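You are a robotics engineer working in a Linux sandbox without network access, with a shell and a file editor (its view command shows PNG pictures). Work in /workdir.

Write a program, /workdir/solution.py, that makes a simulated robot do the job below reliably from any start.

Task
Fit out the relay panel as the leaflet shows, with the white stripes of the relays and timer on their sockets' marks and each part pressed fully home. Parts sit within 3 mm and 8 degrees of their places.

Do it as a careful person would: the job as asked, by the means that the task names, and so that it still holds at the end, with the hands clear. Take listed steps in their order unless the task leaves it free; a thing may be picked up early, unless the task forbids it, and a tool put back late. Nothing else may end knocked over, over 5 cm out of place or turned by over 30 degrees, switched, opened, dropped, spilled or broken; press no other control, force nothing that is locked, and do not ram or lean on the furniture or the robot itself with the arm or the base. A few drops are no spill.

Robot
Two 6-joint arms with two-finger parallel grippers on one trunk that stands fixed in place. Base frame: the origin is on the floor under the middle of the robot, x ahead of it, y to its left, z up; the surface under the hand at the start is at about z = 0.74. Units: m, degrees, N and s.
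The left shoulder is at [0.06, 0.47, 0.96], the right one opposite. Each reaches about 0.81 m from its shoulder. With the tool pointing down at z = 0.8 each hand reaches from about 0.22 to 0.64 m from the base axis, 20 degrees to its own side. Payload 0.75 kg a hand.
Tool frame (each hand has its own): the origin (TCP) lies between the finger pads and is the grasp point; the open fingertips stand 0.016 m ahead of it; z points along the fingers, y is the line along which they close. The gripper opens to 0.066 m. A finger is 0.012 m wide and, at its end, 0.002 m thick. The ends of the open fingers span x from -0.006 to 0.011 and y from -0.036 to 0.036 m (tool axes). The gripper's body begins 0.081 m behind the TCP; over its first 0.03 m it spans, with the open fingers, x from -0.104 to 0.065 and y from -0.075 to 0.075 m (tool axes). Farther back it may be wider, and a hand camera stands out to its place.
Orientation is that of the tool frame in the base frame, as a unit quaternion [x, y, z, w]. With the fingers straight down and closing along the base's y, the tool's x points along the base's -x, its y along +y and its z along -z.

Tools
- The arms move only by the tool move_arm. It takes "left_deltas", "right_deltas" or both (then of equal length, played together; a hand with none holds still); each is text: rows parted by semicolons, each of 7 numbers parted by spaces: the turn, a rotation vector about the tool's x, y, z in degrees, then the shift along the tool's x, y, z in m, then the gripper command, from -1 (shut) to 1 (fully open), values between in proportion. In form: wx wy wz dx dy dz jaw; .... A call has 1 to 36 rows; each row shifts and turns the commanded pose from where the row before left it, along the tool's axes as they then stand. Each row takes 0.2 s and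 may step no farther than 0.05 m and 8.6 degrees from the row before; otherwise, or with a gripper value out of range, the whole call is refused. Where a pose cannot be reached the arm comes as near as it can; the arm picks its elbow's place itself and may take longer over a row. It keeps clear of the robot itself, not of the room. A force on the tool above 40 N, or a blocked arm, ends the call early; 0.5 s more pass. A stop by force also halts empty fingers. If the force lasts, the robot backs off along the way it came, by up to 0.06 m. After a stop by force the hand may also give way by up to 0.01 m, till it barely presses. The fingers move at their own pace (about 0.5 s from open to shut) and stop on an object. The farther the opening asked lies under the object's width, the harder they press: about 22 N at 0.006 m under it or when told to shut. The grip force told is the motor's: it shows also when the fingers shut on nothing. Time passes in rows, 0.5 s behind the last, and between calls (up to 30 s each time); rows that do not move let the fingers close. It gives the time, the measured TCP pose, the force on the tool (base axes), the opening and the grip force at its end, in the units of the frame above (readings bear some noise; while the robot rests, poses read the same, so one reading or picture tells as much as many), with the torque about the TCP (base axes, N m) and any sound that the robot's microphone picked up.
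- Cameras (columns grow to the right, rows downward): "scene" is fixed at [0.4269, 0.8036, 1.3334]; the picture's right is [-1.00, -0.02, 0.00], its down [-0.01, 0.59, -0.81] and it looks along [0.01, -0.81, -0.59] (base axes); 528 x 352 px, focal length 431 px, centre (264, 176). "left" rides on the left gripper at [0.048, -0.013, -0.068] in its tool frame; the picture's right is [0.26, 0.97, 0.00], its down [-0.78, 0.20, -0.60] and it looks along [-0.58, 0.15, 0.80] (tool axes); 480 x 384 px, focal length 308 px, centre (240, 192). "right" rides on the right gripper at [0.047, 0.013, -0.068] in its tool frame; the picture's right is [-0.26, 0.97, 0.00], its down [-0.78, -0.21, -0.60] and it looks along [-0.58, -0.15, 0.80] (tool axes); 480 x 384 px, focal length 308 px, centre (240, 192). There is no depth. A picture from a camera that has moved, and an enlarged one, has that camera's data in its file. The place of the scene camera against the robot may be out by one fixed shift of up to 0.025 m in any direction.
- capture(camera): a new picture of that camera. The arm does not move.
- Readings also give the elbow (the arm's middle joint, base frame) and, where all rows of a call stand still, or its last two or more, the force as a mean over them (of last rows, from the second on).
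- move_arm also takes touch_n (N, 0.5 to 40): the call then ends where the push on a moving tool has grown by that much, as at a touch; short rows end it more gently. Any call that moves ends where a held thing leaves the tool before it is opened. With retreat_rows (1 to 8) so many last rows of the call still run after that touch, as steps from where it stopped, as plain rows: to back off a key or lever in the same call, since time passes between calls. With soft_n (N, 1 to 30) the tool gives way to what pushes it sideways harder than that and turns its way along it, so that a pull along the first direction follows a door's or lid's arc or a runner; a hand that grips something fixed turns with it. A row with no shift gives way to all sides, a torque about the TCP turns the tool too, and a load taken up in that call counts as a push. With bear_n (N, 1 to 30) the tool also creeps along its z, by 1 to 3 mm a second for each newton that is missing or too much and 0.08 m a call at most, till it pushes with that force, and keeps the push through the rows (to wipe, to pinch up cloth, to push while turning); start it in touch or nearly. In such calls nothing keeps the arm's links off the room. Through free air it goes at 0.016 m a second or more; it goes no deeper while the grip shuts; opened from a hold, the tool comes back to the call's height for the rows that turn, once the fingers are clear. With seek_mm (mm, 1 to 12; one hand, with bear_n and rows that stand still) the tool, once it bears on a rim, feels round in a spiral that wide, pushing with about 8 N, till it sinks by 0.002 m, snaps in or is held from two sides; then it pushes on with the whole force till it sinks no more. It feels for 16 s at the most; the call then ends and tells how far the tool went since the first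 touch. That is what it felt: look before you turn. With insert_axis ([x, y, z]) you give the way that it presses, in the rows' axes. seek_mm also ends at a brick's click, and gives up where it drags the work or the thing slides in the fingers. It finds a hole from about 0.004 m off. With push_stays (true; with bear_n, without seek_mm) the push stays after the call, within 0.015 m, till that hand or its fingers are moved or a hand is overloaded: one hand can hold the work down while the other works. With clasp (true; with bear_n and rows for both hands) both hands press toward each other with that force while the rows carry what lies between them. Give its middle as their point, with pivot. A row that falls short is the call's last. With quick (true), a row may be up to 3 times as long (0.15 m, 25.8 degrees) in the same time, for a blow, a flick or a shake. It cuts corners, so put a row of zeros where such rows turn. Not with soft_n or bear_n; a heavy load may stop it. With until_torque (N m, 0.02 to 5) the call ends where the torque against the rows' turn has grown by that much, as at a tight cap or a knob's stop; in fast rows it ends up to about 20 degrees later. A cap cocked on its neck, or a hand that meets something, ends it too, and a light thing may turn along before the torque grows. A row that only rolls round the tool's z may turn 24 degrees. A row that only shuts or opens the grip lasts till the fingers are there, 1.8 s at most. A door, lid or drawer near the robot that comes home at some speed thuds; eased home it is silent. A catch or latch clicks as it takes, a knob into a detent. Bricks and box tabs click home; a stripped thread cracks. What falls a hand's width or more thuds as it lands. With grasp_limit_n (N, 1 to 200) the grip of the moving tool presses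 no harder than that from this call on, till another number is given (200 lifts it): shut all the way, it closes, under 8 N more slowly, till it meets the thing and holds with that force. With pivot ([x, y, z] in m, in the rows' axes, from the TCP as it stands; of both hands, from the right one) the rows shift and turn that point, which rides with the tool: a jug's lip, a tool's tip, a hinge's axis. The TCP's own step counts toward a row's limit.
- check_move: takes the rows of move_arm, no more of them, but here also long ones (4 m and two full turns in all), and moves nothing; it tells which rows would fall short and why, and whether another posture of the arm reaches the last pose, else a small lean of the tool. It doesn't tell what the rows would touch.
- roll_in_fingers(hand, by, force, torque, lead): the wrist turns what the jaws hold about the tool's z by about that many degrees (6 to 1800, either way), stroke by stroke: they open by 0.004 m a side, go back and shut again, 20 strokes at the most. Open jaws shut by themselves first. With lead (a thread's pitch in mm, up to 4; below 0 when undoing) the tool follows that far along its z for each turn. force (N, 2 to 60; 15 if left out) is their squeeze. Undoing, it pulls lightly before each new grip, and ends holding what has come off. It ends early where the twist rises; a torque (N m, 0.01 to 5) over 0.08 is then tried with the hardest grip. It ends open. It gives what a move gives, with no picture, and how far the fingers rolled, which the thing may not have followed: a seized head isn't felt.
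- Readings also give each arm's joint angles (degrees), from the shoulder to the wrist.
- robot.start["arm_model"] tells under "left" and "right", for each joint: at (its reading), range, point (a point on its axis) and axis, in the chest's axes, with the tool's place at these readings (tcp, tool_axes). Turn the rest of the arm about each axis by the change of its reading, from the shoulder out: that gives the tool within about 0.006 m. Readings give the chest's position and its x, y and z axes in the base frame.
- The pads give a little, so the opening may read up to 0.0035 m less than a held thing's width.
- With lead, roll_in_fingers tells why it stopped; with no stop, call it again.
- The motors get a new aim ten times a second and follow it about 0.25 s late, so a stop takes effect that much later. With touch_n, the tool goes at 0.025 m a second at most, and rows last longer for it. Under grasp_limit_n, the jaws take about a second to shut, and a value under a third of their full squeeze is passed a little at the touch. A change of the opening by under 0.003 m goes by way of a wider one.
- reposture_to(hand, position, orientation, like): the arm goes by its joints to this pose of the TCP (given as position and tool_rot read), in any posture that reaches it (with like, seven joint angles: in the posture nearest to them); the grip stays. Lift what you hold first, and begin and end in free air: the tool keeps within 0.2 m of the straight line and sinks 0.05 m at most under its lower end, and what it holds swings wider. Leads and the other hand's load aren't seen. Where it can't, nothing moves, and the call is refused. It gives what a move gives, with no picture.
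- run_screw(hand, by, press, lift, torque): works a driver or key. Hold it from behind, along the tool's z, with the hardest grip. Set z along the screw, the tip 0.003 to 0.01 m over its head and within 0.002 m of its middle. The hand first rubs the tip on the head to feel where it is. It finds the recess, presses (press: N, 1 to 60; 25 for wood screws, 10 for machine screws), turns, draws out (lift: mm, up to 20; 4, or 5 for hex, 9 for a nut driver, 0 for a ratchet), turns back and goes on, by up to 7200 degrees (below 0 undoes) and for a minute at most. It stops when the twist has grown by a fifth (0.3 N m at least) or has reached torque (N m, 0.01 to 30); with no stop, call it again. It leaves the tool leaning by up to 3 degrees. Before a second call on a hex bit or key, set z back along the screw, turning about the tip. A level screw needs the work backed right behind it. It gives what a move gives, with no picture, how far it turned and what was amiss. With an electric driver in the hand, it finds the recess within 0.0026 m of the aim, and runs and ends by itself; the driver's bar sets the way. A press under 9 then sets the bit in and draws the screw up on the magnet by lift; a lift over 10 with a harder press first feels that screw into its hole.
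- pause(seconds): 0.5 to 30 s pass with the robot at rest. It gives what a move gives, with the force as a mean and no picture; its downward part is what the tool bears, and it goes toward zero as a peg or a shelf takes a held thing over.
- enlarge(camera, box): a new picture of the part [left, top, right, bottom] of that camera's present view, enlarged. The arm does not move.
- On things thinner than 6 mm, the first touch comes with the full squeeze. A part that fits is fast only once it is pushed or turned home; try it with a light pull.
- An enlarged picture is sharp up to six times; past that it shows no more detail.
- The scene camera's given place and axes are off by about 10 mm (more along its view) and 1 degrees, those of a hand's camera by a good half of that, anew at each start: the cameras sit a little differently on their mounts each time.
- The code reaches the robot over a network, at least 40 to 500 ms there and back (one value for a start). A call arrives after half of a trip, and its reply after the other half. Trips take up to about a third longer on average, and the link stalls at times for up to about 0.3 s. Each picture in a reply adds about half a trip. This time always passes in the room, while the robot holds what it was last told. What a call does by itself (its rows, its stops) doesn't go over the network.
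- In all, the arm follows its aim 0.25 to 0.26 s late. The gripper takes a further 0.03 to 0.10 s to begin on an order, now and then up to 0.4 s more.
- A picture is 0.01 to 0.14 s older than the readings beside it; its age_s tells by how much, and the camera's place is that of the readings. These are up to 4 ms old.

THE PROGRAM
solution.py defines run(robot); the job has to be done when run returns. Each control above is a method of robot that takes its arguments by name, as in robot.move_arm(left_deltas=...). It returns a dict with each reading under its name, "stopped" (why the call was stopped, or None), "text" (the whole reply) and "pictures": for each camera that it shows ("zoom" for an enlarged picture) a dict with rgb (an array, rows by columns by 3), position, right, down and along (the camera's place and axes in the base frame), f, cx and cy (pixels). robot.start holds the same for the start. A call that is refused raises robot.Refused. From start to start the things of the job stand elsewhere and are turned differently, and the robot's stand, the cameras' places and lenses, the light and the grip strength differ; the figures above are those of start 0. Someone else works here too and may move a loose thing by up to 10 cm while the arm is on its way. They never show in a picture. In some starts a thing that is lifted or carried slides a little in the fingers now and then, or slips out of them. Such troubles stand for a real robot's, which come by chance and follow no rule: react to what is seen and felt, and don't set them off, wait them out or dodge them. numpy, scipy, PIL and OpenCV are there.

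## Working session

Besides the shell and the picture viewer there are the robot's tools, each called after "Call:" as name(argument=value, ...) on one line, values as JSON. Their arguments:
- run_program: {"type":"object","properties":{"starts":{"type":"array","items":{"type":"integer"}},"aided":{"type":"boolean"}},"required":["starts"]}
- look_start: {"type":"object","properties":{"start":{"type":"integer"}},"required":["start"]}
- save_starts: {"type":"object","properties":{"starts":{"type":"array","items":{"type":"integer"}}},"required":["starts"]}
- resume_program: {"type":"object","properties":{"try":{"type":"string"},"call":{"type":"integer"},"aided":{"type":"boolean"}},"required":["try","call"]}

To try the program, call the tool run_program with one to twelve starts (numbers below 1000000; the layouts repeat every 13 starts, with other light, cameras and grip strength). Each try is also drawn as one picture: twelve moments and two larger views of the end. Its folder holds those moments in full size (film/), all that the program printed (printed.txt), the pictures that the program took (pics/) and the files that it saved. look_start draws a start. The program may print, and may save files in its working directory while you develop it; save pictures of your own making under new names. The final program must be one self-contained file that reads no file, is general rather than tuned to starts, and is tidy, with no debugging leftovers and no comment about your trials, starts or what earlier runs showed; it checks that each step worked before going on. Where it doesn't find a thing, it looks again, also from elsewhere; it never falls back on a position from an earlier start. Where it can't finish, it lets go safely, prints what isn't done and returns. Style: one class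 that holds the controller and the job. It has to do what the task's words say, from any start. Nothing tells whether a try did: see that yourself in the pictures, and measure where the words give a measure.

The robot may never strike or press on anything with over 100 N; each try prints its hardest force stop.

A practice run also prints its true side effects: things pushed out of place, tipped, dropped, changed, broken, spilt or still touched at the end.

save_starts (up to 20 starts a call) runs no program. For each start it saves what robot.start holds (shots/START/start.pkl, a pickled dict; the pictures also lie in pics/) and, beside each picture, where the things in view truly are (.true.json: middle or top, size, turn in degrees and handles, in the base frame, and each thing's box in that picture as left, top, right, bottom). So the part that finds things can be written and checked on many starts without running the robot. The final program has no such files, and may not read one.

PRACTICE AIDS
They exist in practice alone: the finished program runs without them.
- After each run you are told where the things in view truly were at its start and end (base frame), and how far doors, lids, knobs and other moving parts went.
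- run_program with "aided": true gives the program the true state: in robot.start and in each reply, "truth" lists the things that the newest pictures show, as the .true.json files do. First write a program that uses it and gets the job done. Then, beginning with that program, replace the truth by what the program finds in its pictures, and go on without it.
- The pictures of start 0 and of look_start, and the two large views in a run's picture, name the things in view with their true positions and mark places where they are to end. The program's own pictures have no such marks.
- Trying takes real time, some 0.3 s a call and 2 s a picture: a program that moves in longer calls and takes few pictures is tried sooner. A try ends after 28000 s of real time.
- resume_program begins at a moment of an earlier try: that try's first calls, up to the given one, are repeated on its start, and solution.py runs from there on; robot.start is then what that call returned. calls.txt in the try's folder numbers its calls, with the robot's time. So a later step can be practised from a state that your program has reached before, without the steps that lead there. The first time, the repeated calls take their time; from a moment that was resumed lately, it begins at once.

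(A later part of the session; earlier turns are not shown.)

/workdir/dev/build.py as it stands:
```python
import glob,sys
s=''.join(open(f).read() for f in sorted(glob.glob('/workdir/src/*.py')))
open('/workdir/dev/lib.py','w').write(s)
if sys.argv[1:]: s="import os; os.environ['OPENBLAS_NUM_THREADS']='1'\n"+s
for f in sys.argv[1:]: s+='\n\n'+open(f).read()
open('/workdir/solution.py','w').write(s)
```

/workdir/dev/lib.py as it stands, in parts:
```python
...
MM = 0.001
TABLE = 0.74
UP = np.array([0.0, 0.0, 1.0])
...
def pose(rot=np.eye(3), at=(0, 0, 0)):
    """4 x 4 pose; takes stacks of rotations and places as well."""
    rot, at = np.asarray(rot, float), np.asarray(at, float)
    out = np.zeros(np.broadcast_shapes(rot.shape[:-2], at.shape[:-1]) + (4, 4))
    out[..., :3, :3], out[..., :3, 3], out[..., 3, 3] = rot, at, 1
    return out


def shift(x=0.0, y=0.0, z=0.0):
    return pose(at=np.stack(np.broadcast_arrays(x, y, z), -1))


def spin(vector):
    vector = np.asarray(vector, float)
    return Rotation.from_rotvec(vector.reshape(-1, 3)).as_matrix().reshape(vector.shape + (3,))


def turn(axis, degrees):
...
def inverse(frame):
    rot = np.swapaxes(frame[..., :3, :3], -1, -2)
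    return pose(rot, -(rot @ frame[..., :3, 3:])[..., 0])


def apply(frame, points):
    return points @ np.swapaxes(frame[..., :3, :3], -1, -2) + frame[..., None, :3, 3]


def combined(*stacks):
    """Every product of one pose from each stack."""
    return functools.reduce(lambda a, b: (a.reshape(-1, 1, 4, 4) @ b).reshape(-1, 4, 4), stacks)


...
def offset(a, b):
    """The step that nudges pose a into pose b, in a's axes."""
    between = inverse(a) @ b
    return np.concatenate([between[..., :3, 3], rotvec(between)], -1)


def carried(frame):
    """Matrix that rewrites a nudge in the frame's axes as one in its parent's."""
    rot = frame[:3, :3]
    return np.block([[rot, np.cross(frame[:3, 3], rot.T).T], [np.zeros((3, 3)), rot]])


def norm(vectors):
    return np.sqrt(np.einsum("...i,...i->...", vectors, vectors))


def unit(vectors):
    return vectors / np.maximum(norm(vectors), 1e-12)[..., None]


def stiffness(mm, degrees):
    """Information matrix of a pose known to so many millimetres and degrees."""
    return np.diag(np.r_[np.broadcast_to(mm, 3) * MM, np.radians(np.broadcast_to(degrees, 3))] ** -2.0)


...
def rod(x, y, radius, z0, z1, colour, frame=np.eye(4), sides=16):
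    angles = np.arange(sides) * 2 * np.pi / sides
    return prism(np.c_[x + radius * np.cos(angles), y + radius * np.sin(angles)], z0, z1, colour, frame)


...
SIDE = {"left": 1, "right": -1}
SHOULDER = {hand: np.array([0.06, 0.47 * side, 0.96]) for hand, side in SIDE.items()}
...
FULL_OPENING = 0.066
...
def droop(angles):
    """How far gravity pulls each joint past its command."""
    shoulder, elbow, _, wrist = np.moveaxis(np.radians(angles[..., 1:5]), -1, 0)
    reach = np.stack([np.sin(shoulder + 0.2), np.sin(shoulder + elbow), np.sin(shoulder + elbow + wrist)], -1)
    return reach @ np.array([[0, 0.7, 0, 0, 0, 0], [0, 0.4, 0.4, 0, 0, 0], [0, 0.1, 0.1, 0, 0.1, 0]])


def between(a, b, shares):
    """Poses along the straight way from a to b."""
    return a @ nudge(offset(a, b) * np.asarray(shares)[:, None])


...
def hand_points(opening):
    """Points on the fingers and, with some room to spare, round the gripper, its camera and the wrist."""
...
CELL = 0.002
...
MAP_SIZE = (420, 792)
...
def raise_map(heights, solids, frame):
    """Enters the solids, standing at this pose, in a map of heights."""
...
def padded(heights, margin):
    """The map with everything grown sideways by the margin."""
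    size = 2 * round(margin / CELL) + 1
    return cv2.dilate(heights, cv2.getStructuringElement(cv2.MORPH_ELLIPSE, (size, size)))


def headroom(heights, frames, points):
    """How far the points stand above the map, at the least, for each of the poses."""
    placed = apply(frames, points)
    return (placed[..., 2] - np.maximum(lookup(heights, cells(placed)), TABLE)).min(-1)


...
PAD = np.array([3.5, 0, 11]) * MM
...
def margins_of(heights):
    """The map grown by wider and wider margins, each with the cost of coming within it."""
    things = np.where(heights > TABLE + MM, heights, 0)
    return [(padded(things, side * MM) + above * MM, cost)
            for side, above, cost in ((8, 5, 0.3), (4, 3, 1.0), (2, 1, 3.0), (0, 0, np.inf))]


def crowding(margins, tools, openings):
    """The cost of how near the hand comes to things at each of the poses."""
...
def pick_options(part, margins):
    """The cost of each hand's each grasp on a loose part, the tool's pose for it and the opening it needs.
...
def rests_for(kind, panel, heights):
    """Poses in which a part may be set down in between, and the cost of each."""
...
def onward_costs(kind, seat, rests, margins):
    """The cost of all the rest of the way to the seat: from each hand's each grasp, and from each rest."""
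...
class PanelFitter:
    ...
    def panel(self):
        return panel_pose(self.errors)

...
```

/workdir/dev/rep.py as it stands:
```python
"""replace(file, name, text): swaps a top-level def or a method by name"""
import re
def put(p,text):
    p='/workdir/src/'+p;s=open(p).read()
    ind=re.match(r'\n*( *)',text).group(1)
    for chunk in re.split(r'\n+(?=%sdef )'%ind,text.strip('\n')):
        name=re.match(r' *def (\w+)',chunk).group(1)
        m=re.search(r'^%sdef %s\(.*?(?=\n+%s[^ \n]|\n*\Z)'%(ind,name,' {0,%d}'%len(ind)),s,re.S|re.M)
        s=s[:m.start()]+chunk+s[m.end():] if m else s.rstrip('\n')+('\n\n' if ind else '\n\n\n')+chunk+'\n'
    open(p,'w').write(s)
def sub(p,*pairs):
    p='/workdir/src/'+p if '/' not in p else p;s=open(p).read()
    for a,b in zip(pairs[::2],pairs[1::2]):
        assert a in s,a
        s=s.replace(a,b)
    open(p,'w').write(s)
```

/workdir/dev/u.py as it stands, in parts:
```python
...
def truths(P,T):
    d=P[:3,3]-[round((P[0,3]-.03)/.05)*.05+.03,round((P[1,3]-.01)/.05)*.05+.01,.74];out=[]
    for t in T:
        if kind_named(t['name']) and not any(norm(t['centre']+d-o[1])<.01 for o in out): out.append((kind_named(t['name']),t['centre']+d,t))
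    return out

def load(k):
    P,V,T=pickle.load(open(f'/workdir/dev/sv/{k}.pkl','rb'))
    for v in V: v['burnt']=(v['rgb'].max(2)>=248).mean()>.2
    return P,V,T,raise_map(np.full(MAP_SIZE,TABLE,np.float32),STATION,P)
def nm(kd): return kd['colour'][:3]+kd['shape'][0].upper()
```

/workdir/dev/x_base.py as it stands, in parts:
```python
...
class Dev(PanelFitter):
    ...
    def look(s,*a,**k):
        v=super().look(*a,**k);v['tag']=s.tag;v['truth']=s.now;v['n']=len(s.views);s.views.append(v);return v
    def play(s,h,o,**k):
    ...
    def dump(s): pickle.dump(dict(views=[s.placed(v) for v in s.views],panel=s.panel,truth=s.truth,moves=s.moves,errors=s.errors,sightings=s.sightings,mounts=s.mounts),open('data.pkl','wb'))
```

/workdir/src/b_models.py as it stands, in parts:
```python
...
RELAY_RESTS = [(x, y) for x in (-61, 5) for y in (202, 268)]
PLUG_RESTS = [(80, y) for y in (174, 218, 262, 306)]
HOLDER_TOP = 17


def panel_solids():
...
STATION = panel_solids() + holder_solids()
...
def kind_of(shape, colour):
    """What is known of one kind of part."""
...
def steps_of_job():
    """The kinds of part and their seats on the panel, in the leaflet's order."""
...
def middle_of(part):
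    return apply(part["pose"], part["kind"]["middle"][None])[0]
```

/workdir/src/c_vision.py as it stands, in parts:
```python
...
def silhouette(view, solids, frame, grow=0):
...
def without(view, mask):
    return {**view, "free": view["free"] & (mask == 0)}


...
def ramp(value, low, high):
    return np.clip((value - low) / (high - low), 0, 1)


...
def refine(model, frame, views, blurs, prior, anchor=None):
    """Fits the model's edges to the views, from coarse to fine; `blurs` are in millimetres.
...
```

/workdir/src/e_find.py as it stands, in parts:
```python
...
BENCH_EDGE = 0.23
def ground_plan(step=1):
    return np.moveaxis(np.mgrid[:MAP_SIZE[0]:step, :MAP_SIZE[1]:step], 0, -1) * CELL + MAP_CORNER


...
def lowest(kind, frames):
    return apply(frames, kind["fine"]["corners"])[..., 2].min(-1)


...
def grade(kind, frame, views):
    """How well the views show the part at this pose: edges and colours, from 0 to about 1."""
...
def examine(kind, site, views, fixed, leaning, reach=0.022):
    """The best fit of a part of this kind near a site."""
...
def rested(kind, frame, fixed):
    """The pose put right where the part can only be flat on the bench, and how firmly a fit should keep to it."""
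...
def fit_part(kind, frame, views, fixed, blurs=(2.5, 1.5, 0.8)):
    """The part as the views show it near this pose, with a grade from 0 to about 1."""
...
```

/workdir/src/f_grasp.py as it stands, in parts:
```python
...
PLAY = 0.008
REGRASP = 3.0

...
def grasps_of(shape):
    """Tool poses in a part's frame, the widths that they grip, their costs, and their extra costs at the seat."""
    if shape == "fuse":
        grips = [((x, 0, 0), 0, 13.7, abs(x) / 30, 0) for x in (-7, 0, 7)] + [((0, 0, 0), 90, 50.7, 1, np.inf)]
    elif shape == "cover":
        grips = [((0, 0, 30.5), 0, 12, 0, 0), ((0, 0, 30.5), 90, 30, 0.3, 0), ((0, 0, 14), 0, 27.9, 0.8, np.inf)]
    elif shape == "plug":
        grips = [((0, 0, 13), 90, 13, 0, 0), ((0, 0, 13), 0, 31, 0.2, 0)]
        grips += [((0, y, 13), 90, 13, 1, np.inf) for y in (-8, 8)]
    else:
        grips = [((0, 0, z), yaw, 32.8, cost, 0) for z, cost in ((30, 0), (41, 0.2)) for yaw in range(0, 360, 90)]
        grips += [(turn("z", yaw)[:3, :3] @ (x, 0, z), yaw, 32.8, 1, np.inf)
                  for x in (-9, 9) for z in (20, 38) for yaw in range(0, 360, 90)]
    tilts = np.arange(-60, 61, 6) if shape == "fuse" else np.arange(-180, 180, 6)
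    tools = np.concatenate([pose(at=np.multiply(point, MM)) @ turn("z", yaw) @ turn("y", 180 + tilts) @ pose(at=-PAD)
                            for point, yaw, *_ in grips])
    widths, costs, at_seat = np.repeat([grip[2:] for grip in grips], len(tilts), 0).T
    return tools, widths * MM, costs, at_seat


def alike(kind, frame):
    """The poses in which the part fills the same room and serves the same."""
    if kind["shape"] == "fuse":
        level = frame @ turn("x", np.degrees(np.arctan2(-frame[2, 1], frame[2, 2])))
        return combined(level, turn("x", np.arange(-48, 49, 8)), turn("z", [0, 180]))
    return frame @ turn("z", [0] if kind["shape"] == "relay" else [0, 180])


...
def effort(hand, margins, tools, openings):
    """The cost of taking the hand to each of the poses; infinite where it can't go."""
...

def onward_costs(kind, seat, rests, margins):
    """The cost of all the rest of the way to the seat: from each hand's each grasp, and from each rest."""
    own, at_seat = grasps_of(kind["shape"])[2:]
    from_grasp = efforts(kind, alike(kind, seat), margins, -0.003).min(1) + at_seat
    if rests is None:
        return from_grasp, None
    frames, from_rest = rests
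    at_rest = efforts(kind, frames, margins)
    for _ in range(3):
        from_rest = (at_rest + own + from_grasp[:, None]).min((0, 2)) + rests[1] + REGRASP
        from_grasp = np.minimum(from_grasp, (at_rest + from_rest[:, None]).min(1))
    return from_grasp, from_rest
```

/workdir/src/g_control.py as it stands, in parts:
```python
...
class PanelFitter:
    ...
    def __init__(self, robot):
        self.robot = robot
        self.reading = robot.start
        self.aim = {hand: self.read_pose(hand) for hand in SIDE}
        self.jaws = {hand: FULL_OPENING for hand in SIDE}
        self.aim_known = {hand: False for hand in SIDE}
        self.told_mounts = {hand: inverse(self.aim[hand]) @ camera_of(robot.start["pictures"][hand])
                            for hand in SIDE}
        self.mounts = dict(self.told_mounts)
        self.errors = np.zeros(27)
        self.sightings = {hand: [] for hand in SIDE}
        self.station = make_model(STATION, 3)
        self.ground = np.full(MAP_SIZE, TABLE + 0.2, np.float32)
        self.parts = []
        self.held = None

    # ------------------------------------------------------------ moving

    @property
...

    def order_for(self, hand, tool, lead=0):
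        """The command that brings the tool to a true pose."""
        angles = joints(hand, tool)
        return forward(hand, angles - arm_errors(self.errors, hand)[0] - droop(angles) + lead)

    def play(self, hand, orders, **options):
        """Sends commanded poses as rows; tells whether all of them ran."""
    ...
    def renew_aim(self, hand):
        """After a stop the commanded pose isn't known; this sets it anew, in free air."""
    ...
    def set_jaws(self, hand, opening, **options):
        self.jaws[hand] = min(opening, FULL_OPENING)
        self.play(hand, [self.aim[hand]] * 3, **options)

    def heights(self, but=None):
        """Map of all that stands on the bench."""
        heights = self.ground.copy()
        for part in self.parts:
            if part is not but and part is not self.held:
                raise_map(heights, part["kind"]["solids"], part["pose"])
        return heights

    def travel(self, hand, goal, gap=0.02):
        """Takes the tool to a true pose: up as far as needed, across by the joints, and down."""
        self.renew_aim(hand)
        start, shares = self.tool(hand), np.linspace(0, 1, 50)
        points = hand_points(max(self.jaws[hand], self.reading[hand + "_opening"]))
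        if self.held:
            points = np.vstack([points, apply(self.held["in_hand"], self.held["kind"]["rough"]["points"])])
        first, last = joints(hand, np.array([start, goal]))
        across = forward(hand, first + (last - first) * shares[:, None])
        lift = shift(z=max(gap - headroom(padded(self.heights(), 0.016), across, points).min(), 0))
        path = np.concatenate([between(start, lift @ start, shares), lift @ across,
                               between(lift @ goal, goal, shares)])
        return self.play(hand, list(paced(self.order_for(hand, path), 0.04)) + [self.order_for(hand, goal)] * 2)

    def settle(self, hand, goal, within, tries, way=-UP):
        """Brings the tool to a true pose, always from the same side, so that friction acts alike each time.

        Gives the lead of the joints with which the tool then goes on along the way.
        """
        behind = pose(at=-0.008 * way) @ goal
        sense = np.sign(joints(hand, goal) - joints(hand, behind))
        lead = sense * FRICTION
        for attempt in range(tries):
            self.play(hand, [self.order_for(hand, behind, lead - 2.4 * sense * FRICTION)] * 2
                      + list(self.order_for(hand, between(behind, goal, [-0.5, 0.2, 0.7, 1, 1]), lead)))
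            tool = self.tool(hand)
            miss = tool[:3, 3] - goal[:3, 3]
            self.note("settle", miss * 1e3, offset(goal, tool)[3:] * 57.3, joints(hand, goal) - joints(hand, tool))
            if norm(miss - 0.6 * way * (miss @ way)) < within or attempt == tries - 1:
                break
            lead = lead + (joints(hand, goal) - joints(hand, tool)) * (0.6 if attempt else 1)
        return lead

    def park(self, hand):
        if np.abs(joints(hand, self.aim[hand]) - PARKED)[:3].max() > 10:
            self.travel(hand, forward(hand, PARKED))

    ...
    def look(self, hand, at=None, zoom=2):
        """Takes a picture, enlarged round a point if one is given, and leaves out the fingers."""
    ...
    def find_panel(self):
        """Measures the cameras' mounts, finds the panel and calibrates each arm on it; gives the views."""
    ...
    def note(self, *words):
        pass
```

View /workdir/view/a.png

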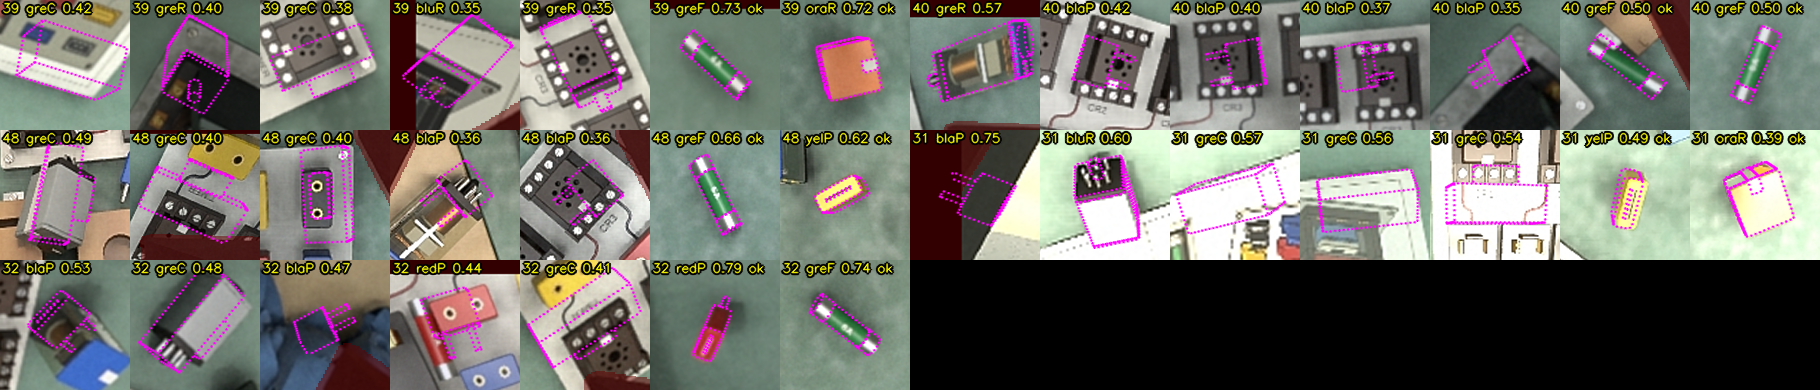

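```bash
cd /workdir/dev && cat > t_exam.py <<'E'
from u import *
for k in sys.argv[1:]:
    P,V,T,fx=load(k);parts=[]
    for kd,p,t in truths(P,T):
        f=examine(kd,p,V,fx,False)
        if f['grade']<.6 or 15<t['tilt']<80: f=max(f,examine(kd,p,V,fx,True),key=lambda f:f['grade'])
        if 'pose' in f: parts.append((kd['shape'],kd['colour'],f['pose']))
        if f['grade']<.4 or norm(middle_of(f)-p)>.005: print(k,nm(kd),'%.2f'%f['grade'],(middle_of(f)-p)*1e3 if 'pose' in f else '')
    pickle.dump((P,parts),open(f'sv/{k}.parts','wb'))
E
cat > t_plan.py <<'E'
from u import *
tl=lambda T:np.degrees(np.arccos(-T[2,2]))
for k in sys.argv[1:]:
    P,parts=pickle.load(open(f'sv/{k}.parts','rb'));parts=[dict(kind=kind_of(a,b),pose=c) for a,b,c in parts];fx=raise_map(np.full(MAP_SIZE,TABLE,np.float32),STATION,P);print('==',k,int(k)%13,P[:2,3],end=' ');t0=time.time()
    for kd,seat in steps_of_job():
        seat=P@seat;c=[p for p in parts if p['kind'] is kd and 'done' not in p]
        if not c: continue
        part=c[0];H=fx.copy()
        for p in parts:
            if p is not part: raise_map(H,p['kind']['solids'],p['pose'])
        M=margins_of(H);pick,tools,op=pick_options(part,M);d=onward_costs(kd,seat,None,M)[0];tot=pick+d;s='%s pick %.1f seat %.1f dir %.1f'%(nm(kd),pick.min(),d.min(),tot.min())
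        if tot.min()>7: tot=pick+onward_costs(kd,seat,rests_for(kd,P,H),M)[0];s+=' via %.1f'%tot.min()
        else: s='%s %.1f'%(nm(kd),tot.min())
        print(s,end=' | ');part['pose']=seat;part['done']=1
    print('%.0fs'%(time.time()-t0))
E
(python3 t_exam.py 39 40 48 31 32; python3 t_plan.py 39 40 48 31 32) > /tmp/a & (python3 t_exam.py 28 29 33 35; python3 t_plan.py 28 29 33 35) >/tmp/b; wait; cat /tmp/a /tmp/b
```

```text
== 39 0 [0.54 0.06] greF pick 0.3 seat inf dir inf via inf | greF pick inf seat 0.2 dir inf via inf | redF pick inf seat 0.3 dir inf via inf | greC pick 0.1 seat 0.3 dir inf via 4.3 | greC pick 0.0 seat 0.0 dir inf via 3.5 | greC 0.1 | redP 1.0 | yelP 0.7 | bluP 1.1 | blaP pick 1.7 seat 0.1 dir inf via 7.7 | bluR 0.9 | oraR 1.2 | bluR 2.0 | greR pick 0.4 seat 1.0 dir inf via 6.0 | 5s
== 40 1 [ 0.54 -0.04] greF pick 1.0 seat 0.4 dir 8.9 via 4.9 | greF 2.6 | redF pick inf seat 0.6 dir inf via inf | greC 2.7 | greC 2.1 | greC 1.0 | redP 3.6 | yelP pick inf seat 0.0 dir inf via inf | bluP pick 1.0 seat 0.0 dir inf via 7.0 | blaP pick inf seat 0.0 dir inf via inf | bluR 2.3 | oraR pick 0.0 seat 2.1 dir inf via 6.8 | bluR 2.5 | greR pick 0.1 seat 0.3 dir inf via 6.1 | 6s
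== 48 9 [ 0.53 -0.14] greF 1.1 | greF pick inf seat 0.3 dir inf via inf | redF 0.3 | greC 0.9 | greC 0.1 | greC 0.1 | redP 0.0 | yelP 0.1 | bluP pick 6.1 seat 0.0 dir inf via 11.9 | blaP 1.8 | bluR pick 0.0 seat 0.9 dir inf via 7.5 | oraR 1.3 | bluR 0.2 | greR pick 3.3 seat 0.0 dir inf via 9.9 | 5s
== 31 5 [0.53 0.06] greF pick 1.2 seat 0.3 dir inf via 5.2 | greF pick 1.2 seat 0.3 dir inf via 5.1 | redF 1.1 | greC pick 0.0 seat 0.0 dir inf via 3.6 | greC pick 1.7 seat 0.0 dir 9.4 via 6.0 | greC 3.0 | redP 0.8 | yelP 3.8 | bluP 0.3 | blaP 0.9 | bluR 0.2 | oraR 1.7 | bluR 1.7 | greR pick inf seat 1.0 dir inf via inf | 4s
== 32 6 [0.49 0.11] greF pick 0.0 seat 0.3 dir inf via 3.8 | greF 0.3 | redF pick 4.0 seat 0.3 dir inf via 7.8 | greC 0.1 | greC pick 0.1 seat 0.0 dir inf via 3.6 | greC 4.0 | redP pick 2.2 seat 0.0 dir inf via 8.2 | yelP 1.2 | bluP 0.0 | blaP 0.2 | bluR 0.0 | oraR 0.3 | bluR pick 0.5 seat 0.3 dir inf via 4.7 | greR pick 1.6 seat 0.8 dir inf via 11.8 | 7s
35 oraR 0.36 [-0.85  0.37  1.79]
== 28 2 [0.53 0.16] greF 5.7 | greF pick inf seat 0.3 dir inf via inf | redF pick 1.1 seat 0.3 dir inf via 4.9 | greC 4.3 | greC 2.0 | greC 0.0 | redP 0.1 | yelP 0.5 | bluP 0.0 | blaP 0.5 | bluR pick 1.2 seat 0.0 dir inf via 5.4 | oraR 2.5 | bluR pick 0.5 seat 0.3 dir inf via 4.9 | greR 1.1 | 6s
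== 29 3 [0.53 0.06] greF pick inf seat 0.3 dir inf via inf | greF 0.3 | redF 0.6 | greC pick 0.2 seat 0.0 dir inf via 3.9 | greC 1.1 | greC 2.9 | redP 0.9 | yelP 2.8 | bluP 0.9 | blaP 0.9 | bluR pick 0.0 seat 0.1 dir inf via 5.3 | oraR 1.7 | bluR pick 0.0 seat 1.0 dir 7.3 via 5.6 | greR pick 0.0 seat 1.1 dir inf via 8.1 | 8s
== 33 7 [ 0.48 -0.19] greF 0.3 | greF 0.3 | redF pick inf seat 0.3 dir inf via inf | greC 0.1 | greC 0.0 | greC 0.4 | redP 0.0 | yelP 0.0 | bluP 0.4 | blaP 2.9 | bluR pick 0.6 seat 0.3 dir inf via 5.4 | oraR pick 3.3 seat 0.0 dir inf via 8.0 | bluR pick 1.5 seat 0.0 dir inf via 6.0 | greR pick 3.9 seat 0.0 dir inf via 10.3 | 10s
== 35 9 [ 0.53 -0.14] greF 0.8 | greF 0.3 | redF 0.3 | greC 0.8 | greC 0.1 | greC 0.1 | redP 0.0 | yelP 0.1 | bluP pick 4.3 seat 0.0 dir 8.1 via 8.1 | blaP 1.9 | bluR pick 0.0 seat 0.9 dir inf via 7.3 | oraR 1.3 | bluR 0.2 | greR pick 3.4 seat 0.0 dir inf via 10.1 | 5s
```

```bash
cd /workdir/dev && python3 - <<'E'
from rep import *
import re
s=open('/workdir/src/f_grasp.py').read()
s=s[:s.index('def onward_costs')].rstrip('\n')+'\n'
open('/workdir/src/f_grasp.py','w').write(s)
put('f_grasp.py','''
def efforts(margins, tools, openings):
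    return np.array([effort(hand, margins, tools, openings) for hand in SIDE])


def pick_options(part, margins):
    """The cost of each hand's each grasp on a loose part, the tool's pose for it and the opening it needs.

    Where nothing better is left, the jaws meet the part askew and turn it. Grasps that have failed cost more.
    """
    kind, middle = part["kind"], pose(at=middle_of(part))
    grasps, widths, own, _ = grasps_of(kind["shape"])
    skews, same = np.array([0, -10, 10, -20, 20, -32, 32, -44, 44]), alike(kind, part["pose"], 24)
    tools = combined(middle @ turn("z", skews) @ inverse(middle), same)[:, None] @ grasps
    skews = np.radians(np.repeat(np.abs(skews), len(same)))[:, None]
    openings = widths / np.cos(skews) + 0.016 * np.tan(skews) + PLAY
    costs = efforts(margins, tools, openings) + skews * (1 + 300 * widths) + own
    for failed in part.get("failed", ()):
        costs += 3 * ramp(norm(tools[..., :3, :3] - failed[:3, :3]).max(-1), 0.8, 0.2)
    best, each = costs.argmin(1), np.arange(len(grasps))
    return costs.min(1), tools[best, each], openings[best, each]


def rests_for(kind, panel, heights, avoid):
    """Poses in which a part may be set down in between, away from some places, and the cost of each."""
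    plan, yaws = ground_plan(), turn("z", np.arange(0, 360, 30))
    taken = np.any([norm(plan - place[:2]) < 0.06 for place in avoid], 0)
    room = cv2.distanceTransform(((heights < TABLE + MM) & ~taken).astype(np.uint8), cv2.DIST_L2, 3) * CELL
    room = np.minimum(room, plan[..., 0] - BENCH_EDGE - 0.02)
    reaches = [norm(plan - SHOULDER[hand][:2]) for hand in SIDE]
    spots = []
    for far in (np.maximum(*reaches).clip(0.57), np.abs(reaches[0] - 0.48), np.abs(reaches[1] - 0.48)):
        worth = 8 * np.minimum(room, 0.05) + np.minimum(room, 0.09) - far - 0.3 * norm(plan - panel[:2, 3])
        spots.append(plan[np.unravel_index(worth.argmax(), worth.shape)])
    ways = [(np.eye(4), 0.5 if kind["shape"] in ("fuse", "cover") else 2.5)]
    if kind["shape"] == "cover":
        ways += [(turn("x", side), 1) for side in (-90, 90)]
    elif kind["shape"] != "fuse":
        ways += [(turn("y", 90) @ turn("z", side), 1) for side in range(0, 360, 90 if kind["shape"] == "relay" else 180)]
    ways = [(way @ pose(at=-kind["middle"]), cost) for way, cost in ways]
    rests = [(shift(*spot, TABLE - lowest(kind, way)) @ yaw @ way, cost)
             for spot in spots for way, cost in ways for yaw in yaws]
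    holes, turns = {"relay": (RELAY_RESTS, range(0, 360, 15)), "plug": (PLUG_RESTS, (90, 270))}.get(
        kind["shape"], ((), ()))
    for x, y in holes:
        hole = panel @ shift(x * MM, y * MM, HOLDER_TOP * MM)
        around = norm(plan - hole[:2, 3]) < 0.028
        if heights[around].max() < hole[2, 3] + MM and not (taken & around).any():
            rests += [(hole @ turn("z", angle), 0.5) for angle in turns]
    return tuple(map(np.array, zip(*rests)))


def heights_with(ground, parts):
    heights = ground.copy()
    for part in parts:
        raise_map(heights, part["kind"]["solids"], part["pose"])
    return heights


def others(parts, *left_out):
    return [part for part in parts if not any(part is other for other in left_out)]


def seat_is_free(seated, parts):
    loose = heights_with(np.zeros(MAP_SIZE, np.float32), [part for part in parts if not part.get("home")])
    return headroom(padded(loose, 0.002), seated["pose"], seated["kind"]["rough"]["points"]) > 0


def seat_costs(seated, margins):
    """The cost of seating a part with each hand's each grasp."""
    grasps, widths, _, at_seat = grasps_of(seated["kind"]["shape"])
    return efforts(margins, alike(seated["kind"], seated["pose"])[:, None] @ grasps, widths + RELEASE).min(1) + at_seat


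def plan_move(part, seated, parts, ground, panel, before=(), avoid=()):
    """The best grasp with which to start a loose part on its way to its seat, by way of rests if need be.

    If other parts have to be seated before it, it is only set aside.
    """
    kind = part["kind"]
    grasps, widths, own, _ = grasps_of(kind["shape"])
    heights = heights_with(ground, others(parts, part))
    margins = margins_of(heights)
    picks, tools, openings = pick_options(part, margins)
    if picks.min() == np.inf or not (before or seat_is_free(seated, others(parts, part))):
        return {"cost": np.inf, "part": part}
    direct = seat_costs(seated, margins_of(heights_with(ground, before)) if before else margins)
    rests, rest_costs = rests_for(kind, panel, heights, avoid)
    at_rest, by_rest = efforts(margins, rests[:, None] @ grasps, widths + PLAY), direct
    for _ in range(3):
        onward = (at_rest + own + np.minimum(direct, by_rest)[:, None]).min((0, 2)) + rest_costs + REGRASP
        by_rest = (at_rest + onward[:, None]).min(1)
    costs = picks + (by_rest if before else np.minimum(direct, by_rest))
    best = np.unravel_index(costs.argmin(), costs.shape)
    return {"cost": costs[best], "part": part, "hand": list(SIDE)[best[0]], "tool": tools[best], "grasp": grasps[best[1]],
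            "opening": openings[best], "width": widths[best[1]], "seated": None if before else seated,
            "rests": rests, "onward": onward, "margins": margins}


def next_move(to_do, parts, ground, panel):
    """What to take next: a part for the next seat, or else one that has to be set aside first.

    That is one which stands in the way, or one which would be hard to reach once this seat is filled.
    """
    def aside(part, avoid):
        turn_of = next((k for k, seated in enumerate(to_do) if k and seated["kind"] is part["kind"]), None)
        if turn_of is None or part.get("moves", 0) >= 2:
            return {"cost": np.inf}
        return plan_move(part, to_do[turn_of], parts, ground, panel, to_do[:turn_of], avoid)

    def pick_cost(part, around):
        return pick_options(part, margins_of(heights_with(ground, others(around, part))))[0].min()

    seated, loose = to_do[0], [part for part in parts if not part.get("home")]
    moves = [plan_move(part, seated, parts, ground, panel) for part in loose if part["kind"] is seated["kind"]]
    best = min(moves, key=lambda move: move["cost"])
    places = np.array([middle_of(best["part"]), middle_of(seated)])
    near = sorted(others(loose, best["part"]), key=lambda part: norm(places - middle_of(part)).min())
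    if best["cost"] > 9:
        for gone in ([near[k]] if k < 4 else near[:4] for k in range(min(len(near), 5))):
            if plan_move(best["part"], seated, others(parts, *gone), ground, panel)["cost"] < best["cost"] - 3:
                move = next((move for move in (aside(part, places) for part in gone) if move["cost"] < np.inf), None)
                if move:
                    return move
    for part in near:
        if norm(middle_of(part) - places[1] - [0.07, 0, 0]) < 0.16:
            later = pick_cost(part, others(parts, best["part"]) + [seated])
            if later > 4 and pick_cost(part, parts) < later - 2.5 and (move := aside(part, places))["cost"] < np.inf:
                return move
    return best
''')
sub('f_grasp.py','def alike(kind, frame):','def alike(kind, frame, roll=48):','np.arange(-48, 49, 8)','np.arange(-roll, roll + 1, 8)','REGRASP = 3.0','RELEASE = 0.006\nREGRASP = 3.0')
E
cat > t_plan.py <<'E'
from u import *
tl=lambda T:np.degrees(np.arccos(-T[2,2]))
for k in sys.argv[1:]:
    P,parts=pickle.load(open(f'sv/{k}.parts','rb'));parts=[dict(kind=kind_of(a,b),pose=c) for a,b,c in parts];fx=raise_map(np.full(MAP_SIZE,TABLE,np.float32),STATION,P);print('==',k,int(k)%13,P[:2,3],end=' ');t0=time.time()
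    todo=[dict(kind=a,pose=P@b,home=True) for a,b in steps_of_job()];n=0
    while todo and n<40:
        n+=1;m=next_move(todo,parts,fx,P);p=m['part']
        if m['cost']==np.inf: print(nm(p['kind']),'FAIL',end=' | ');p.update(todo.pop(0));continue
        F=m['rests'];c=effort(m['hand'],m['margins'],F@m['grasp'],m['width']+PLAY)+m['onward'];to=F[c.argmin()];w='hole' if lowest(p['kind'],to)>TABLE+.001 else 'stand' if to[2,2]>.9 else 'lie'
        if m['seated']:
            S=alike(p['kind'],m['seated']['pose']);d=effort(m['hand'],m['margins'],S@m['grasp'],m['width']+RELEASE)
            if d.min()<c.min(): w='';to=S[d.argmin()]
        print('%s%s %s %.1f %.0f>%.0f %s'%(nm(p['kind']),'*'*(not m['seated']),m['hand'][0],m['cost'],tl(m['tool']),tl(to@m['grasp']),w),end='| ')
        p['pose']=to;p['moves']=p.get('moves',0)+1
        if not w: p.update(todo.pop(0))
    print('%.0fs'%(time.time()-t0),n)
E
(python3 t_plan.py 39 40 48 31 32) > /tmp/a 2>&1 & (python3 t_plan.py 28 29 33 35) >/tmp/b 2>&1; wait; cat /tmp/a /tmp/b
```

```text
== 39 0 [0.54 0.06] greR* l 5.8 18>12 lie| greF r 4.4 12>12 stand| greF l 0.5 18>18 | greF FAIL | redF FAIL | greC l 0.0 6>6 | greC r 3.6 0>0 stand| greC l 0.1 6>6 | greC r 3.8 1>0 stand| greC l 0.1 12>12 | redP l 1.0 30>30 | yelP r 0.7 30>30 | bluP l 1.0 24>24 | blaP l 7.7 42>42 hole| blaP l 1.8 24>24 | bluR l 0.3 24>24 | oraR l 1.2 30>30 | bluR l 5.8 18>18 hole| bluR l 2.0 42>42 | greR r 1.6 36>54 | 28s 20
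== 40 1 [ 0.54 -0.04] greF r 4.3 0>0 stand| greF l 0.4 12>14 | greF r 4.8 18>24 | redF FAIL | greC r 2.7 42>42 | greC r 1.8 37>36 | greC r 1.2 30>30 | redP r 3.0 48>48 | yelP FAIL | bluP l 7.0 36>36 stand| bluP r 0.1 12>12 | blaP FAIL | bluR l 1.8 30>30 | oraR l 6.5 1>0 lie| oraR r 2.5 30>60 | bluR l 7.9 48>42 stand| bluR r 1.2 42>42 | greR l 6.3 12>12 stand| greR r 0.6 24>24 | 31s 19
== 48 9 [ 0.53 -0.14] greF r 1.1 28>14 | greF FAIL | redF r 0.3 6>6 | bluP* r 7.8 29>42 lie| greC r 0.7 24>24 | greC r 0.1 11>12 | greC r 0.0 6>6 | redP r 0.0 0>0 | yelP r 0.1 12>12 | bluP r 1.6 48>42 | blaP r 1.8 42>42 | bluR r 1.5 42>42 | oraR r 1.3 37>36 | bluR l 5.8 36>54 hole| bluR r 1.0 36>36 | greR l 9.9 50>42 hole| greR r 0.9 36>36 | 26s 17
== 31 5 [0.53 0.06] greF r 5.2 18>18 stand| greF l 0.4 6>6 | greF r 5.2 24>24 stand| greF l 0.4 6>6 | redF l 1.1 17>10 | greC r 3.6 1>0 stand| greC l 0.1 6>6 | greC r 3.7 13>12 stand| greC l 0.1 6>6 | greC r 3.4 55>54 | redP l 0.8 30>30 | yelP l 3.2 36>36 | bluP l 0.3 18>18 | blaP l 0.9 30>30 | greR* l 9.0 43>42 lie| bluR l 0.2 18>18 | oraR l 1.7 23>24 | bluR l 1.7 43>42 | greR r 2.0 30>60 | 30s 19
== 32 6 [0.49 0.11] greF l 0.3 0>0 | greF r 3.9 6>6 stand| greF l 0.3 0>0 | redF l 7.8 0>0 stand| redF l 0.3 0>0 | greC l 0.1 6>6 | greC r 3.6 6>6 stand| greC l 0.0 0>0 | greC r 4.0 49>48 | redP l 8.2 48>48 hole| redP l 0.1 12>12 | yelP l 1.2 13>12 | bluP l 0.0 0>0 | blaP l 0.2 12>12 | bluR l 0.0 5>6 | oraR l 0.3 18>18 | bluR l 4.7 30>30 hole| bluR l 0.5 24>24 | greR l 11.8 26>24 lie| greR l 6.0 42>48 hole| greR l 1.4 42>42 | 31s 21
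== 28 2 [0.53 0.16] greF l 5.1 39>39 | greF FAIL | redF r 5.0 6>6 stand| redF l 0.3 6>6 | greC l 0.0 1>0 | greC l 2.0 36>36 | greC l 4.5 45>42 | redP l 0.1 12>12 | yelP l 0.5 24>24 | bluP l 0.0 1>0 | blaP l 0.5 13>12 | bluR l 4.5 36>36 hole| bluR l 0.1 12>12 | oraR l 2.5 18>18 | bluR l 6.3 36>36 hole| bluR l 0.4 24>24 | greR l 1.1 42>42 | 31s 17
== 29 3 [0.53 0.06] greF l 0.3 0>0 | greF FAIL | redF l 0.6 18>20 | greC l 1.1 30>30 | greC r 3.6 6>6 stand| greC l 0.0 6>6 | greC r 2.9 47>48 | redP l 0.9 31>30 | yelP l 2.8 42>42 | bluP l 0.9 30>30 | blaP l 0.9 30>30 | bluR l 5.2 1>0 lie| bluR l 1.2 54>36 | oraR l 1.7 42>42 | bluR l 6.8 12>12 lie| bluR l 2.7 42>48 | greR l 8.0 36>36 stand| greR r 1.8 48>48 | 32s 18
== 33 7 [ 0.48 -0.19] greF r 0.3 0>0 | greF r 0.3 0>0 | redF FAIL | greC r 0.0 1>0 | greC r 0.1 12>12 | greC r 0.4 7>6 | redP r 0.0 0>0 | yelP r 0.0 0>0 | bluP r 0.4 18>18 | blaP r 2.9 48>48 | greR* r 8.1 52>36 hole| bluR l 5.4 36>36 hole| bluR r 0.8 30>30 | oraR r 9.4 60>60 hole| oraR r 1.0 30>30 | bluR l 6.7 48>48 hole| bluR r 0.9 30>30 | greR r 0.3 18>18 | 39s 18
== 35 9 [ 0.53 -0.14] greF r 0.5 18>20 | greF r 0.7 8>14 | redF r 0.3 6>6 | bluP* r 7.7 29>42 lie| greC r 0.7 24>24 | greC r 0.1 12>12 | greC r 0.1 7>6 | redP r 0.0 1>0 | yelP r 0.1 12>12 | bluP r 1.6 48>42 | blaP r 1.9 42>42 | bluR r 1.4 42>42 | oraR r 1.3 36>36 | bluR l 5.7 35>54 hole| bluR r 1.0 36>36 | greR l 10.1 51>42 hole| greR r 0.9 36>36 | 23s 17
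```

```bash
cd /workdir/dev && python3 - <<'E'
from rep import *
sub('f_grasp.py','''        grips = [((x, 0, 0), 0, 13.7, abs(x) / 30, 0) for x in (-7, 0, 7)] + [((0, 0, 0), 90, 50.7, 1, np.inf)]
''','''        grips = [((x, 0, z), 0, 13.7, abs(x) / 30 + cost, 0) for x in (-7, 0, 7) for z, cost in ((1, 0), (3.5, 1))]
        grips.append(((0, 0, 2), 90, 50.7, 1, np.inf))
''','''        grips += [((0, y, 13), 90, 13, 1, np.inf) for y in (-8, 8)]
''','''        grips += [((x, 0, 13), 0, 31, 0.5, 0) for x in (-3, 3)] + [((0, y, 13), 90, 13, 1, np.inf) for y in (-8, 8)]
''')
sub('/workdir/dev/t_plan.py',"    todo=","    for p in parts: p['pose']=rested(p['kind'],p['pose'],fx)[0]\n    todo=")
E
(python3 t_plan.py 39 40 48 ) > /tmp/a 2>&1 & (python3 t_plan.py 28 29 33) >/tmp/b 2>&1; wait; cat /tmp/a /tmp/b | sed 's/|/\n/g' | grep -E "==|FAIL|F |P.*lie"| tr '\n' '|'
```

```text
== 39 0 [0.54 0.06] greR* l 5.8 18>12 lie| greF r 4.3 10>6 stand| greF l 0.5 18>18 | greF r 7.0 42>18 stand| greF l 0.5 18>18 | redF r 4.7 25>24 stand| redF l 0.5 18>18 |== 40 1 [ 0.54 -0.04] greF r 2.9 6>32 | greF r 2.4 25>32 | redF r 0.7 18>20 | yelP FAIL | blaP l 9.1 19>6 lie|== 48 9 [ 0.53 -0.14] greF r 0.5 6>17 | greF r 0.5 23>10 | redF r 0.3 6>6 | bluP* r 7.4 29>42 lie|== 28 2 [0.53 0.16] greF l 4.8 43>39 | greF r 6.8 34>30 stand| greF l 0.1 6>6 | redF r 3.7 14>12 stand| redF l 0.1 6>6 |== 29 3 [0.53 0.06] greF l 0.3 0>0 | greF l 0.3 0>8 | redF l 0.4 14>12 |== 33 7 [ 0.48 -0.19] greF r 0.0 6>6 | greF r 0.0 6>6 | redF r 2.1 25>10 |
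```

```bash
cd /workdir/dev && python3 - <<'E'
from rep import *
sub('g_control.py','''        self.held = None

''','''        self.held = None
        self.bias = np.zeros(6)

''','def order_for(self, hand, tool, lead=0)','def order_for(self, hand, tool)',' - droop(angles) + lead)',' - droop(angles))',
'''        self.parts = []
''','''        self.fixed = np.full(MAP_SIZE, TABLE, np.float32)
        self.parts = []
''','''        self.renew_aim(hand)
        start,''','''        self.renew_aim(hand)
        self.bias = np.zeros(6)
        start,''')
sub('b_models.py','HOLDER_TOP = 17\n','HOLDER_TOP = 17\nENTRY = {"fuse": 12.6 * MM, "cover": 19 * MM, "plug": 15.3 * MM, "relay": 12.8 * MM}\n')
put('g_control.py','''
    def heights(self, but=None):
        """Map of all that stands on the bench."""
        return heights_with(self.ground, others(self.parts, but, self.held))

    def steer(self, hand, path, **options):
        """Moves through true poses, with the correction that the last arrivals called for."""
        orders = self.order_for(hand, pose(at=self.bias[:3]) @ np.asarray(path) @ pose(spin(self.bias[3:])))
        step = offset(self.aim[hand], orders[0])
        count = int(max(norm(step[:3]) / 0.015, norm(step[3:]) / 0.07)) + 1
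        return self.play(hand, [*between(self.aim[hand], orders[0], np.arange(1, count + 1) / count), *orders[1:]],
                         **options)

    def settle(self, hand, goal, within, tries, point=PAD, way=UP):
        """Brings a point of the tool to its place, always from the same side, so that friction acts alike."""
        outward = unit((goal[:3, 3] - SHOULDER[hand]) * [1, 1, 0])
        back = 22 * way - 8 * outward - 4 * np.cross(UP, outward)
        path = pose(at=np.vstack([back, back, np.outer([18, 10, 3, 0, 0], way)]) * MM) @ goal
        for attempt in range(tries):
            self.steer(hand, path)
            tool = self.tool(hand)
            miss, askew = apply(tool, point[None])[0] - apply(goal, point[None])[0], offset(goal, tool)[3:]
            self.note("settle", miss * 1e3, askew * 57.3)
            square = norm(askew) < np.radians(1.0)
            if square and norm(miss - 0.7 * way * (miss @ way)) < within * (1 + 0.1 * attempt):
                return True
            if not square and attempt < 3:
                self.bias -= np.r_[tool[:3, 3] - goal[:3, 3], askew]
            elif attempt < tries - 1:
                self.bias[:3] -= miss * (1 if norm(miss) > 0.002 else 0.6)
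        return False

    def widest(self, hand, tool, opening, but=None):
        """The opening, made wider where there is room for that."""
        openings = np.minimum(opening + np.array([0.014, 0.007, 0]), FULL_OPENING)
        costs = crowding(margins_of(self.heights(but))[1:], np.array([tool] * 3), openings)
        return openings[costs.argmin()]

    def hover(self, hand, tool):
        """Opens the hand and takes it to where it sees what it would grasp at this pose."""
        above = shift(z=0.015) @ tool @ shift(z=-0.045)
        room = headroom(padded(self.heights(), 0.012), above, hand_points(FULL_OPENING))
        self.travel(hand, shift(z=max(0.018 - room, 0)) @ above)
        if self.jaws[hand] < FULL_OPENING:
            self.set_jaws(hand, FULL_OPENING)

    def take(self, move):
        """Looks at the part closely, grips and lifts it; tells whether it is in the hand."""
        hand, part = move["hand"], move["part"]
        kind = part["kind"]
        self.hover(hand, move["tool"])
        view = self.look(hand, middle_of(part), 1.6)
        fit = fit_part(kind, part["pose"], [view], self.fixed)
        self.note("close", view.get("n"), fit["grade"], fit["marks"], offset(part["pose"], fit["pose"]) * U)
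        view["fits"] = [(kind["shape"], kind["colour"], fit["pose"])]
        goal = fit["pose"] @ inverse(part["pose"]) @ move["tool"]
        way = unit(UP - goal[:3, 1] * goal[2, 1])
        self.jaws[hand] = self.widest(hand, move["tool"], move["opening"], part)
        top = (apply(fit["pose"], kind["fine"]["corners"]) @ way).max()
        rise = top + 0.004 - (apply(goal, hand_points(self.jaws[hand])[:20]) @ way).min()
        self.settle(hand, pose(at=rise * way) @ goal, 0.001, 4, way=way)
        self.steer(hand, pose(at=np.outer([0.8, 0.55, 0.3, 0.1, 0, 0], rise * way)) @ goal, touch_n=12)
        tool = self.tool(hand)
        self.note("at grasp", (tool[:3, 3] - goal[:3, 3]) * 1e3, offset(goal, tool) * U, self.reading[hand + "_wrist_force"])
        self.set_jaws(hand, 0)
        tool = self.tool(hand)
        self.note("shut", self.reading[hand + "_opening"], move["width"], offset(goal, tool) * U, self.reading[hand + "_grasp_force"])
        planned = inverse(part["pose"]) @ move["tool"]
        lag = offset(goal, tool)[:3] * [1, 0, 1]
        part["in_hand"] = pose(at=-lag) @ inverse(move["grasp"])
        self.held = part
        self.steer(hand, pose(at=np.outer([0.003, 0.008, 0.015, 0.02, 0.02], way) + np.outer([0, 0, 0, 0.01, 0.03], UP)) @ goal)
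        return self.look_at_held(hand, self.look(hand))

    def look_at_held(self, hand, view):
        """Measures how the part lies in the hand; tells whether it is still there."""
        part = self.held
        kind, start = part["kind"], view["tool"] @ part["in_hand"]
        axes = carried(pose(at=-PAD) @ part["in_hand"])
        prior = axes.T @ stiffness((3, 0.3, 3), (2, 8, 3)) @ axes
        frame = refine(kind["rough"], start, [view], (2.5, 1.5, 0.8), prior)[0]
        frame, information, support = refine(kind["fine"], frame, [view], (0.6, 0.3, 0.2), prior)
        self.note("held", view.get("n"), support, grade(kind, frame, [view]), axes @ offset(start, frame) * U, self.reading[hand + "_opening"])
        view["fits"] = [(kind["shape"], kind["colour"], frame)]
        part["in_hand"] = inverse(view["tool"]) @ frame
        return self.reading[hand + "_opening"] > 0.005

    def line_up(self, hand, target):
        """Holds the part just above a place on the panel or a holder; gives that place as this arm finds it."""
        part = self.held
        kind = part["kind"]
        above, seen = shift(z=ENTRY[kind["shape"]] + 0.005), self.panel
        self.travel(hand, shift(z=0.015) @ above @ target @ inverse(part["in_hand"]))
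        for attempt in range(4):
            view = self.look(hand)
            if not self.look_at_held(hand, view):
                return None
            held = view["tool"] @ part["in_hand"]
            clear = without(view, silhouette(view, kind["solids"], held, 4))
            for other in others(self.parts, part):
                clear = without(clear, silhouette(view, other["kind"]["solids"], other["pose"], 4))
            seen, information, support = refine(self.station, seen, [clear], (2.5, 1.5, 0.8, 0.4, 0.25), stiffness(3, 0.7))
            view["fits"].append(("station", None, seen))
            found = seen @ inverse(self.panel) @ target
            miss = offset(above @ found, held)
            self.note("line", support, (found[:3, 3] - target[:3, 3]) * 1e3, offset(self.panel, seen)[3:] * 57.3, "miss", miss * U)
            if attempt and norm(miss[:2]) < 0.0006:
                break
            self.settle(hand, above @ found @ inverse(part["in_hand"]), 0.0004, 6, part["in_hand"][:3, 3])
        return found

    def destination(self, move):
        """Where the held part goes, as it now lies in the hand, and whether that is its seat."""
        hand, part = move["hand"], move["part"]
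        grasp, opening = inverse(part["in_hand"]), move["width"] + RELEASE
        places, costs = move["rests"], move["onward"]
        if move["seated"]:
            seats = alike(part["kind"], move["seated"]["pose"])
            places, costs = np.concatenate([places, seats]), np.r_[costs, np.zeros(len(seats))]
        costs = costs + np.minimum(effort(hand, move["margins"], places @ grasp, opening),
                                   effort(hand, move["margins"], shift(z=0.003) @ places @ grasp, opening) + 4)
        self.note("dest", costs.min(), costs.argmin() >= len(move["rests"]))
        return places[costs.argmin()], costs.argmin() >= len(move["rests"])

    def lower(self, hand, target, height, **options):
        """Lowers the held part until it is commanded to this height over the target."""
        goal = target @ inverse(self.held["in_hand"])
        now = self.tool(hand)[2, 3] - goal[2, 3]
        self.steer(hand, shift(z=height + (now - height) * np.array([0.8, 0.6, 0.4, 0.2, 0.07, 0, 0])) @ goal, **options)
        return offset(target, self.tool(hand) @ self.held["in_hand"])

    def let_go(self, hand):
        """Opens the jaws and lifts the hand off the part."""
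        part, tool = self.held, self.tool(hand)
        part["pose"], self.held = tool @ part["in_hand"], None
        self.set_jaws(hand, self.widest(hand, tool, self.reading[hand + "_opening"] + 0.002 + RELEASE, part))
        way = unit(UP - tool[:3, 1] * tool[2, 1])
        rise = np.outer([0.004, 0.01, 0.02, 0.025, 0.025], way) + np.outer([0, 0, 0, 0.012, 0.03], UP)
        self.play(hand, pose(at=rise) @ self.aim[hand])
''')
E
cat > x_ins.py <<'E'
def kind_named(n):
    if 'timer' in n: return kind_of('relay','grey')
    if 'fuse cover' in n: return kind_of('cover','grey')
    for s in('fuse','plug','relay'):
        if n.endswith(s): return kind_of(s,n.split()[0])
def aided_parts(s,V):
    P=s.panel;s.d=d=P[:3,3]-[round((P[0,3]-.03)/.05)*.05+.03,round((P[1,3]-.01)/.05)*.05+.01,.74];out=[]
    for t in list(s.truth.values())[::-1]:
        kd=kind_named(t['name']);p=t['centre']+d
        if not kd or any(norm(p-middle_of(o))<.012 for o in out) or sum(o['kind'] is kd for o in out)>=sum(a is kd for a,b in steps_of_job()): continue
        f=examine(kd,p,V,s.fixed,False,.008)
        if f['grade']<.6 or 15<t['tilt']<80: f=max(f,examine(kd,p,V,s.fixed,True,.008),key=lambda f:f['grade'])
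        s.note(t['name'],f['grade'],(middle_of(f)-p)*1e3);f['pose']=rested(kd,f['pose'],s.fixed)[0];out.append(f)
    return out
def tr(s,part):
    c=[t for t in s.now if kind_named(t['name']) is part['kind']]
    if not c: return 'unseen'
    t=min(c,key=lambda t:norm(t['centre']+s.d-middle_of(part)));return (t['centre']+s.d-s.panel[:3,3])*1e3,t['yaw'],t['tilt']
def run(robot):
    s=Dev(robot)
    try:
        s.tag='survey';V=s.find_panel();s.tag='';raise_map(s.fixed,STATION,s.panel);s.ground=s.fixed.copy();s.parts=aided_parts(s,V)
        for t in s.truth.values():
            if 'coil' in t['name']: raise_map(s.ground,[rod(0,0,34,0,27,'blue')],shift(*(t['centre']+s.d)[:2],TABLE))
        todo=[dict(kind=a,pose=s.panel@b,home=True) for a,b in steps_of_job()];todo=[todo[i] for i in (0,3,6,10,1,4,7,11,2,5,8,9,12,13)]
        for n in range(9):
            if len(todo)<=10: break
            m=next_move(todo,s.parts,s.ground,s.panel);p=m['part'];s.note('==== MOVE',p['kind']['shape'],p['kind']['colour'],m['cost'],m.get('hand'),middle_of(p))
            if m['cost']==np.inf: todo.pop(0);continue
            h=m['hand'];s.park('left' if h=='right' else 'right')
            if not s.take(m): break
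            to,home=s.destination(m);p['moves']=p.get('moves',0)+1
            if lowest(p['kind'],to)>TABLE+MM: to=s.line_up(h,to)
            else:
                g=shift(z=.008)@to@inverse(p['in_hand']);s.travel(h,shift(z=.015)@g);s.settle(h,g,.0015,3)
            s.note('tilt',np.degrees(np.arccos(-s.tool(h)[2,2])))
            if home:
                g=to@inverse(p['in_hand']);f0=None
                for z in np.arange(ENTRY[p['kind']['shape']]+.002,-.03,-.0025):
                    ok=s.steer(h,[shift(z=z)@g]*3);F=np.array(s.reading[h+'_wrist_force']);f0=F if f0 is None else f0
                    s.note('  z %.1f'%(z*1e3),offset(to,s.tool(h)@p['in_hand'])*U,F-f0,[l for l in s.reading['text'].split('\n') if 'sound' in l or 'click' in l or 'heard' in l])
                    if not ok or (F-f0)[2]>28: break
                v=s.look(h);s.look_at_held(h,v);p['pose']=to;s.note('truth pressed',tr(s,p))
                s.steer(h,[shift(z=-.002)@g]*3)
            else: s.note('lowered',s.lower(h,to,-.0015,touch_n=10)*U)
            s.let_go(h);s.look(h,middle_of(p),1.6);p['pose']=to;s.note('truth',tr(s,p),(middle_of(p)-s.panel[:3,3])*1e3)
            if home: p.update(todo.pop(0))
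    except Exception: s.note(traceback.format_exc())
    s.dump()
E
sed -i "s/v\['n'\]=len(s.views);s.views.append(v)/v['n']=len(s.views);s.views.append(v)/" x_base.py
cd .. && python3 dev/build.py dev/x_base.py dev/x_ins.py
```

```text
(no output)
```

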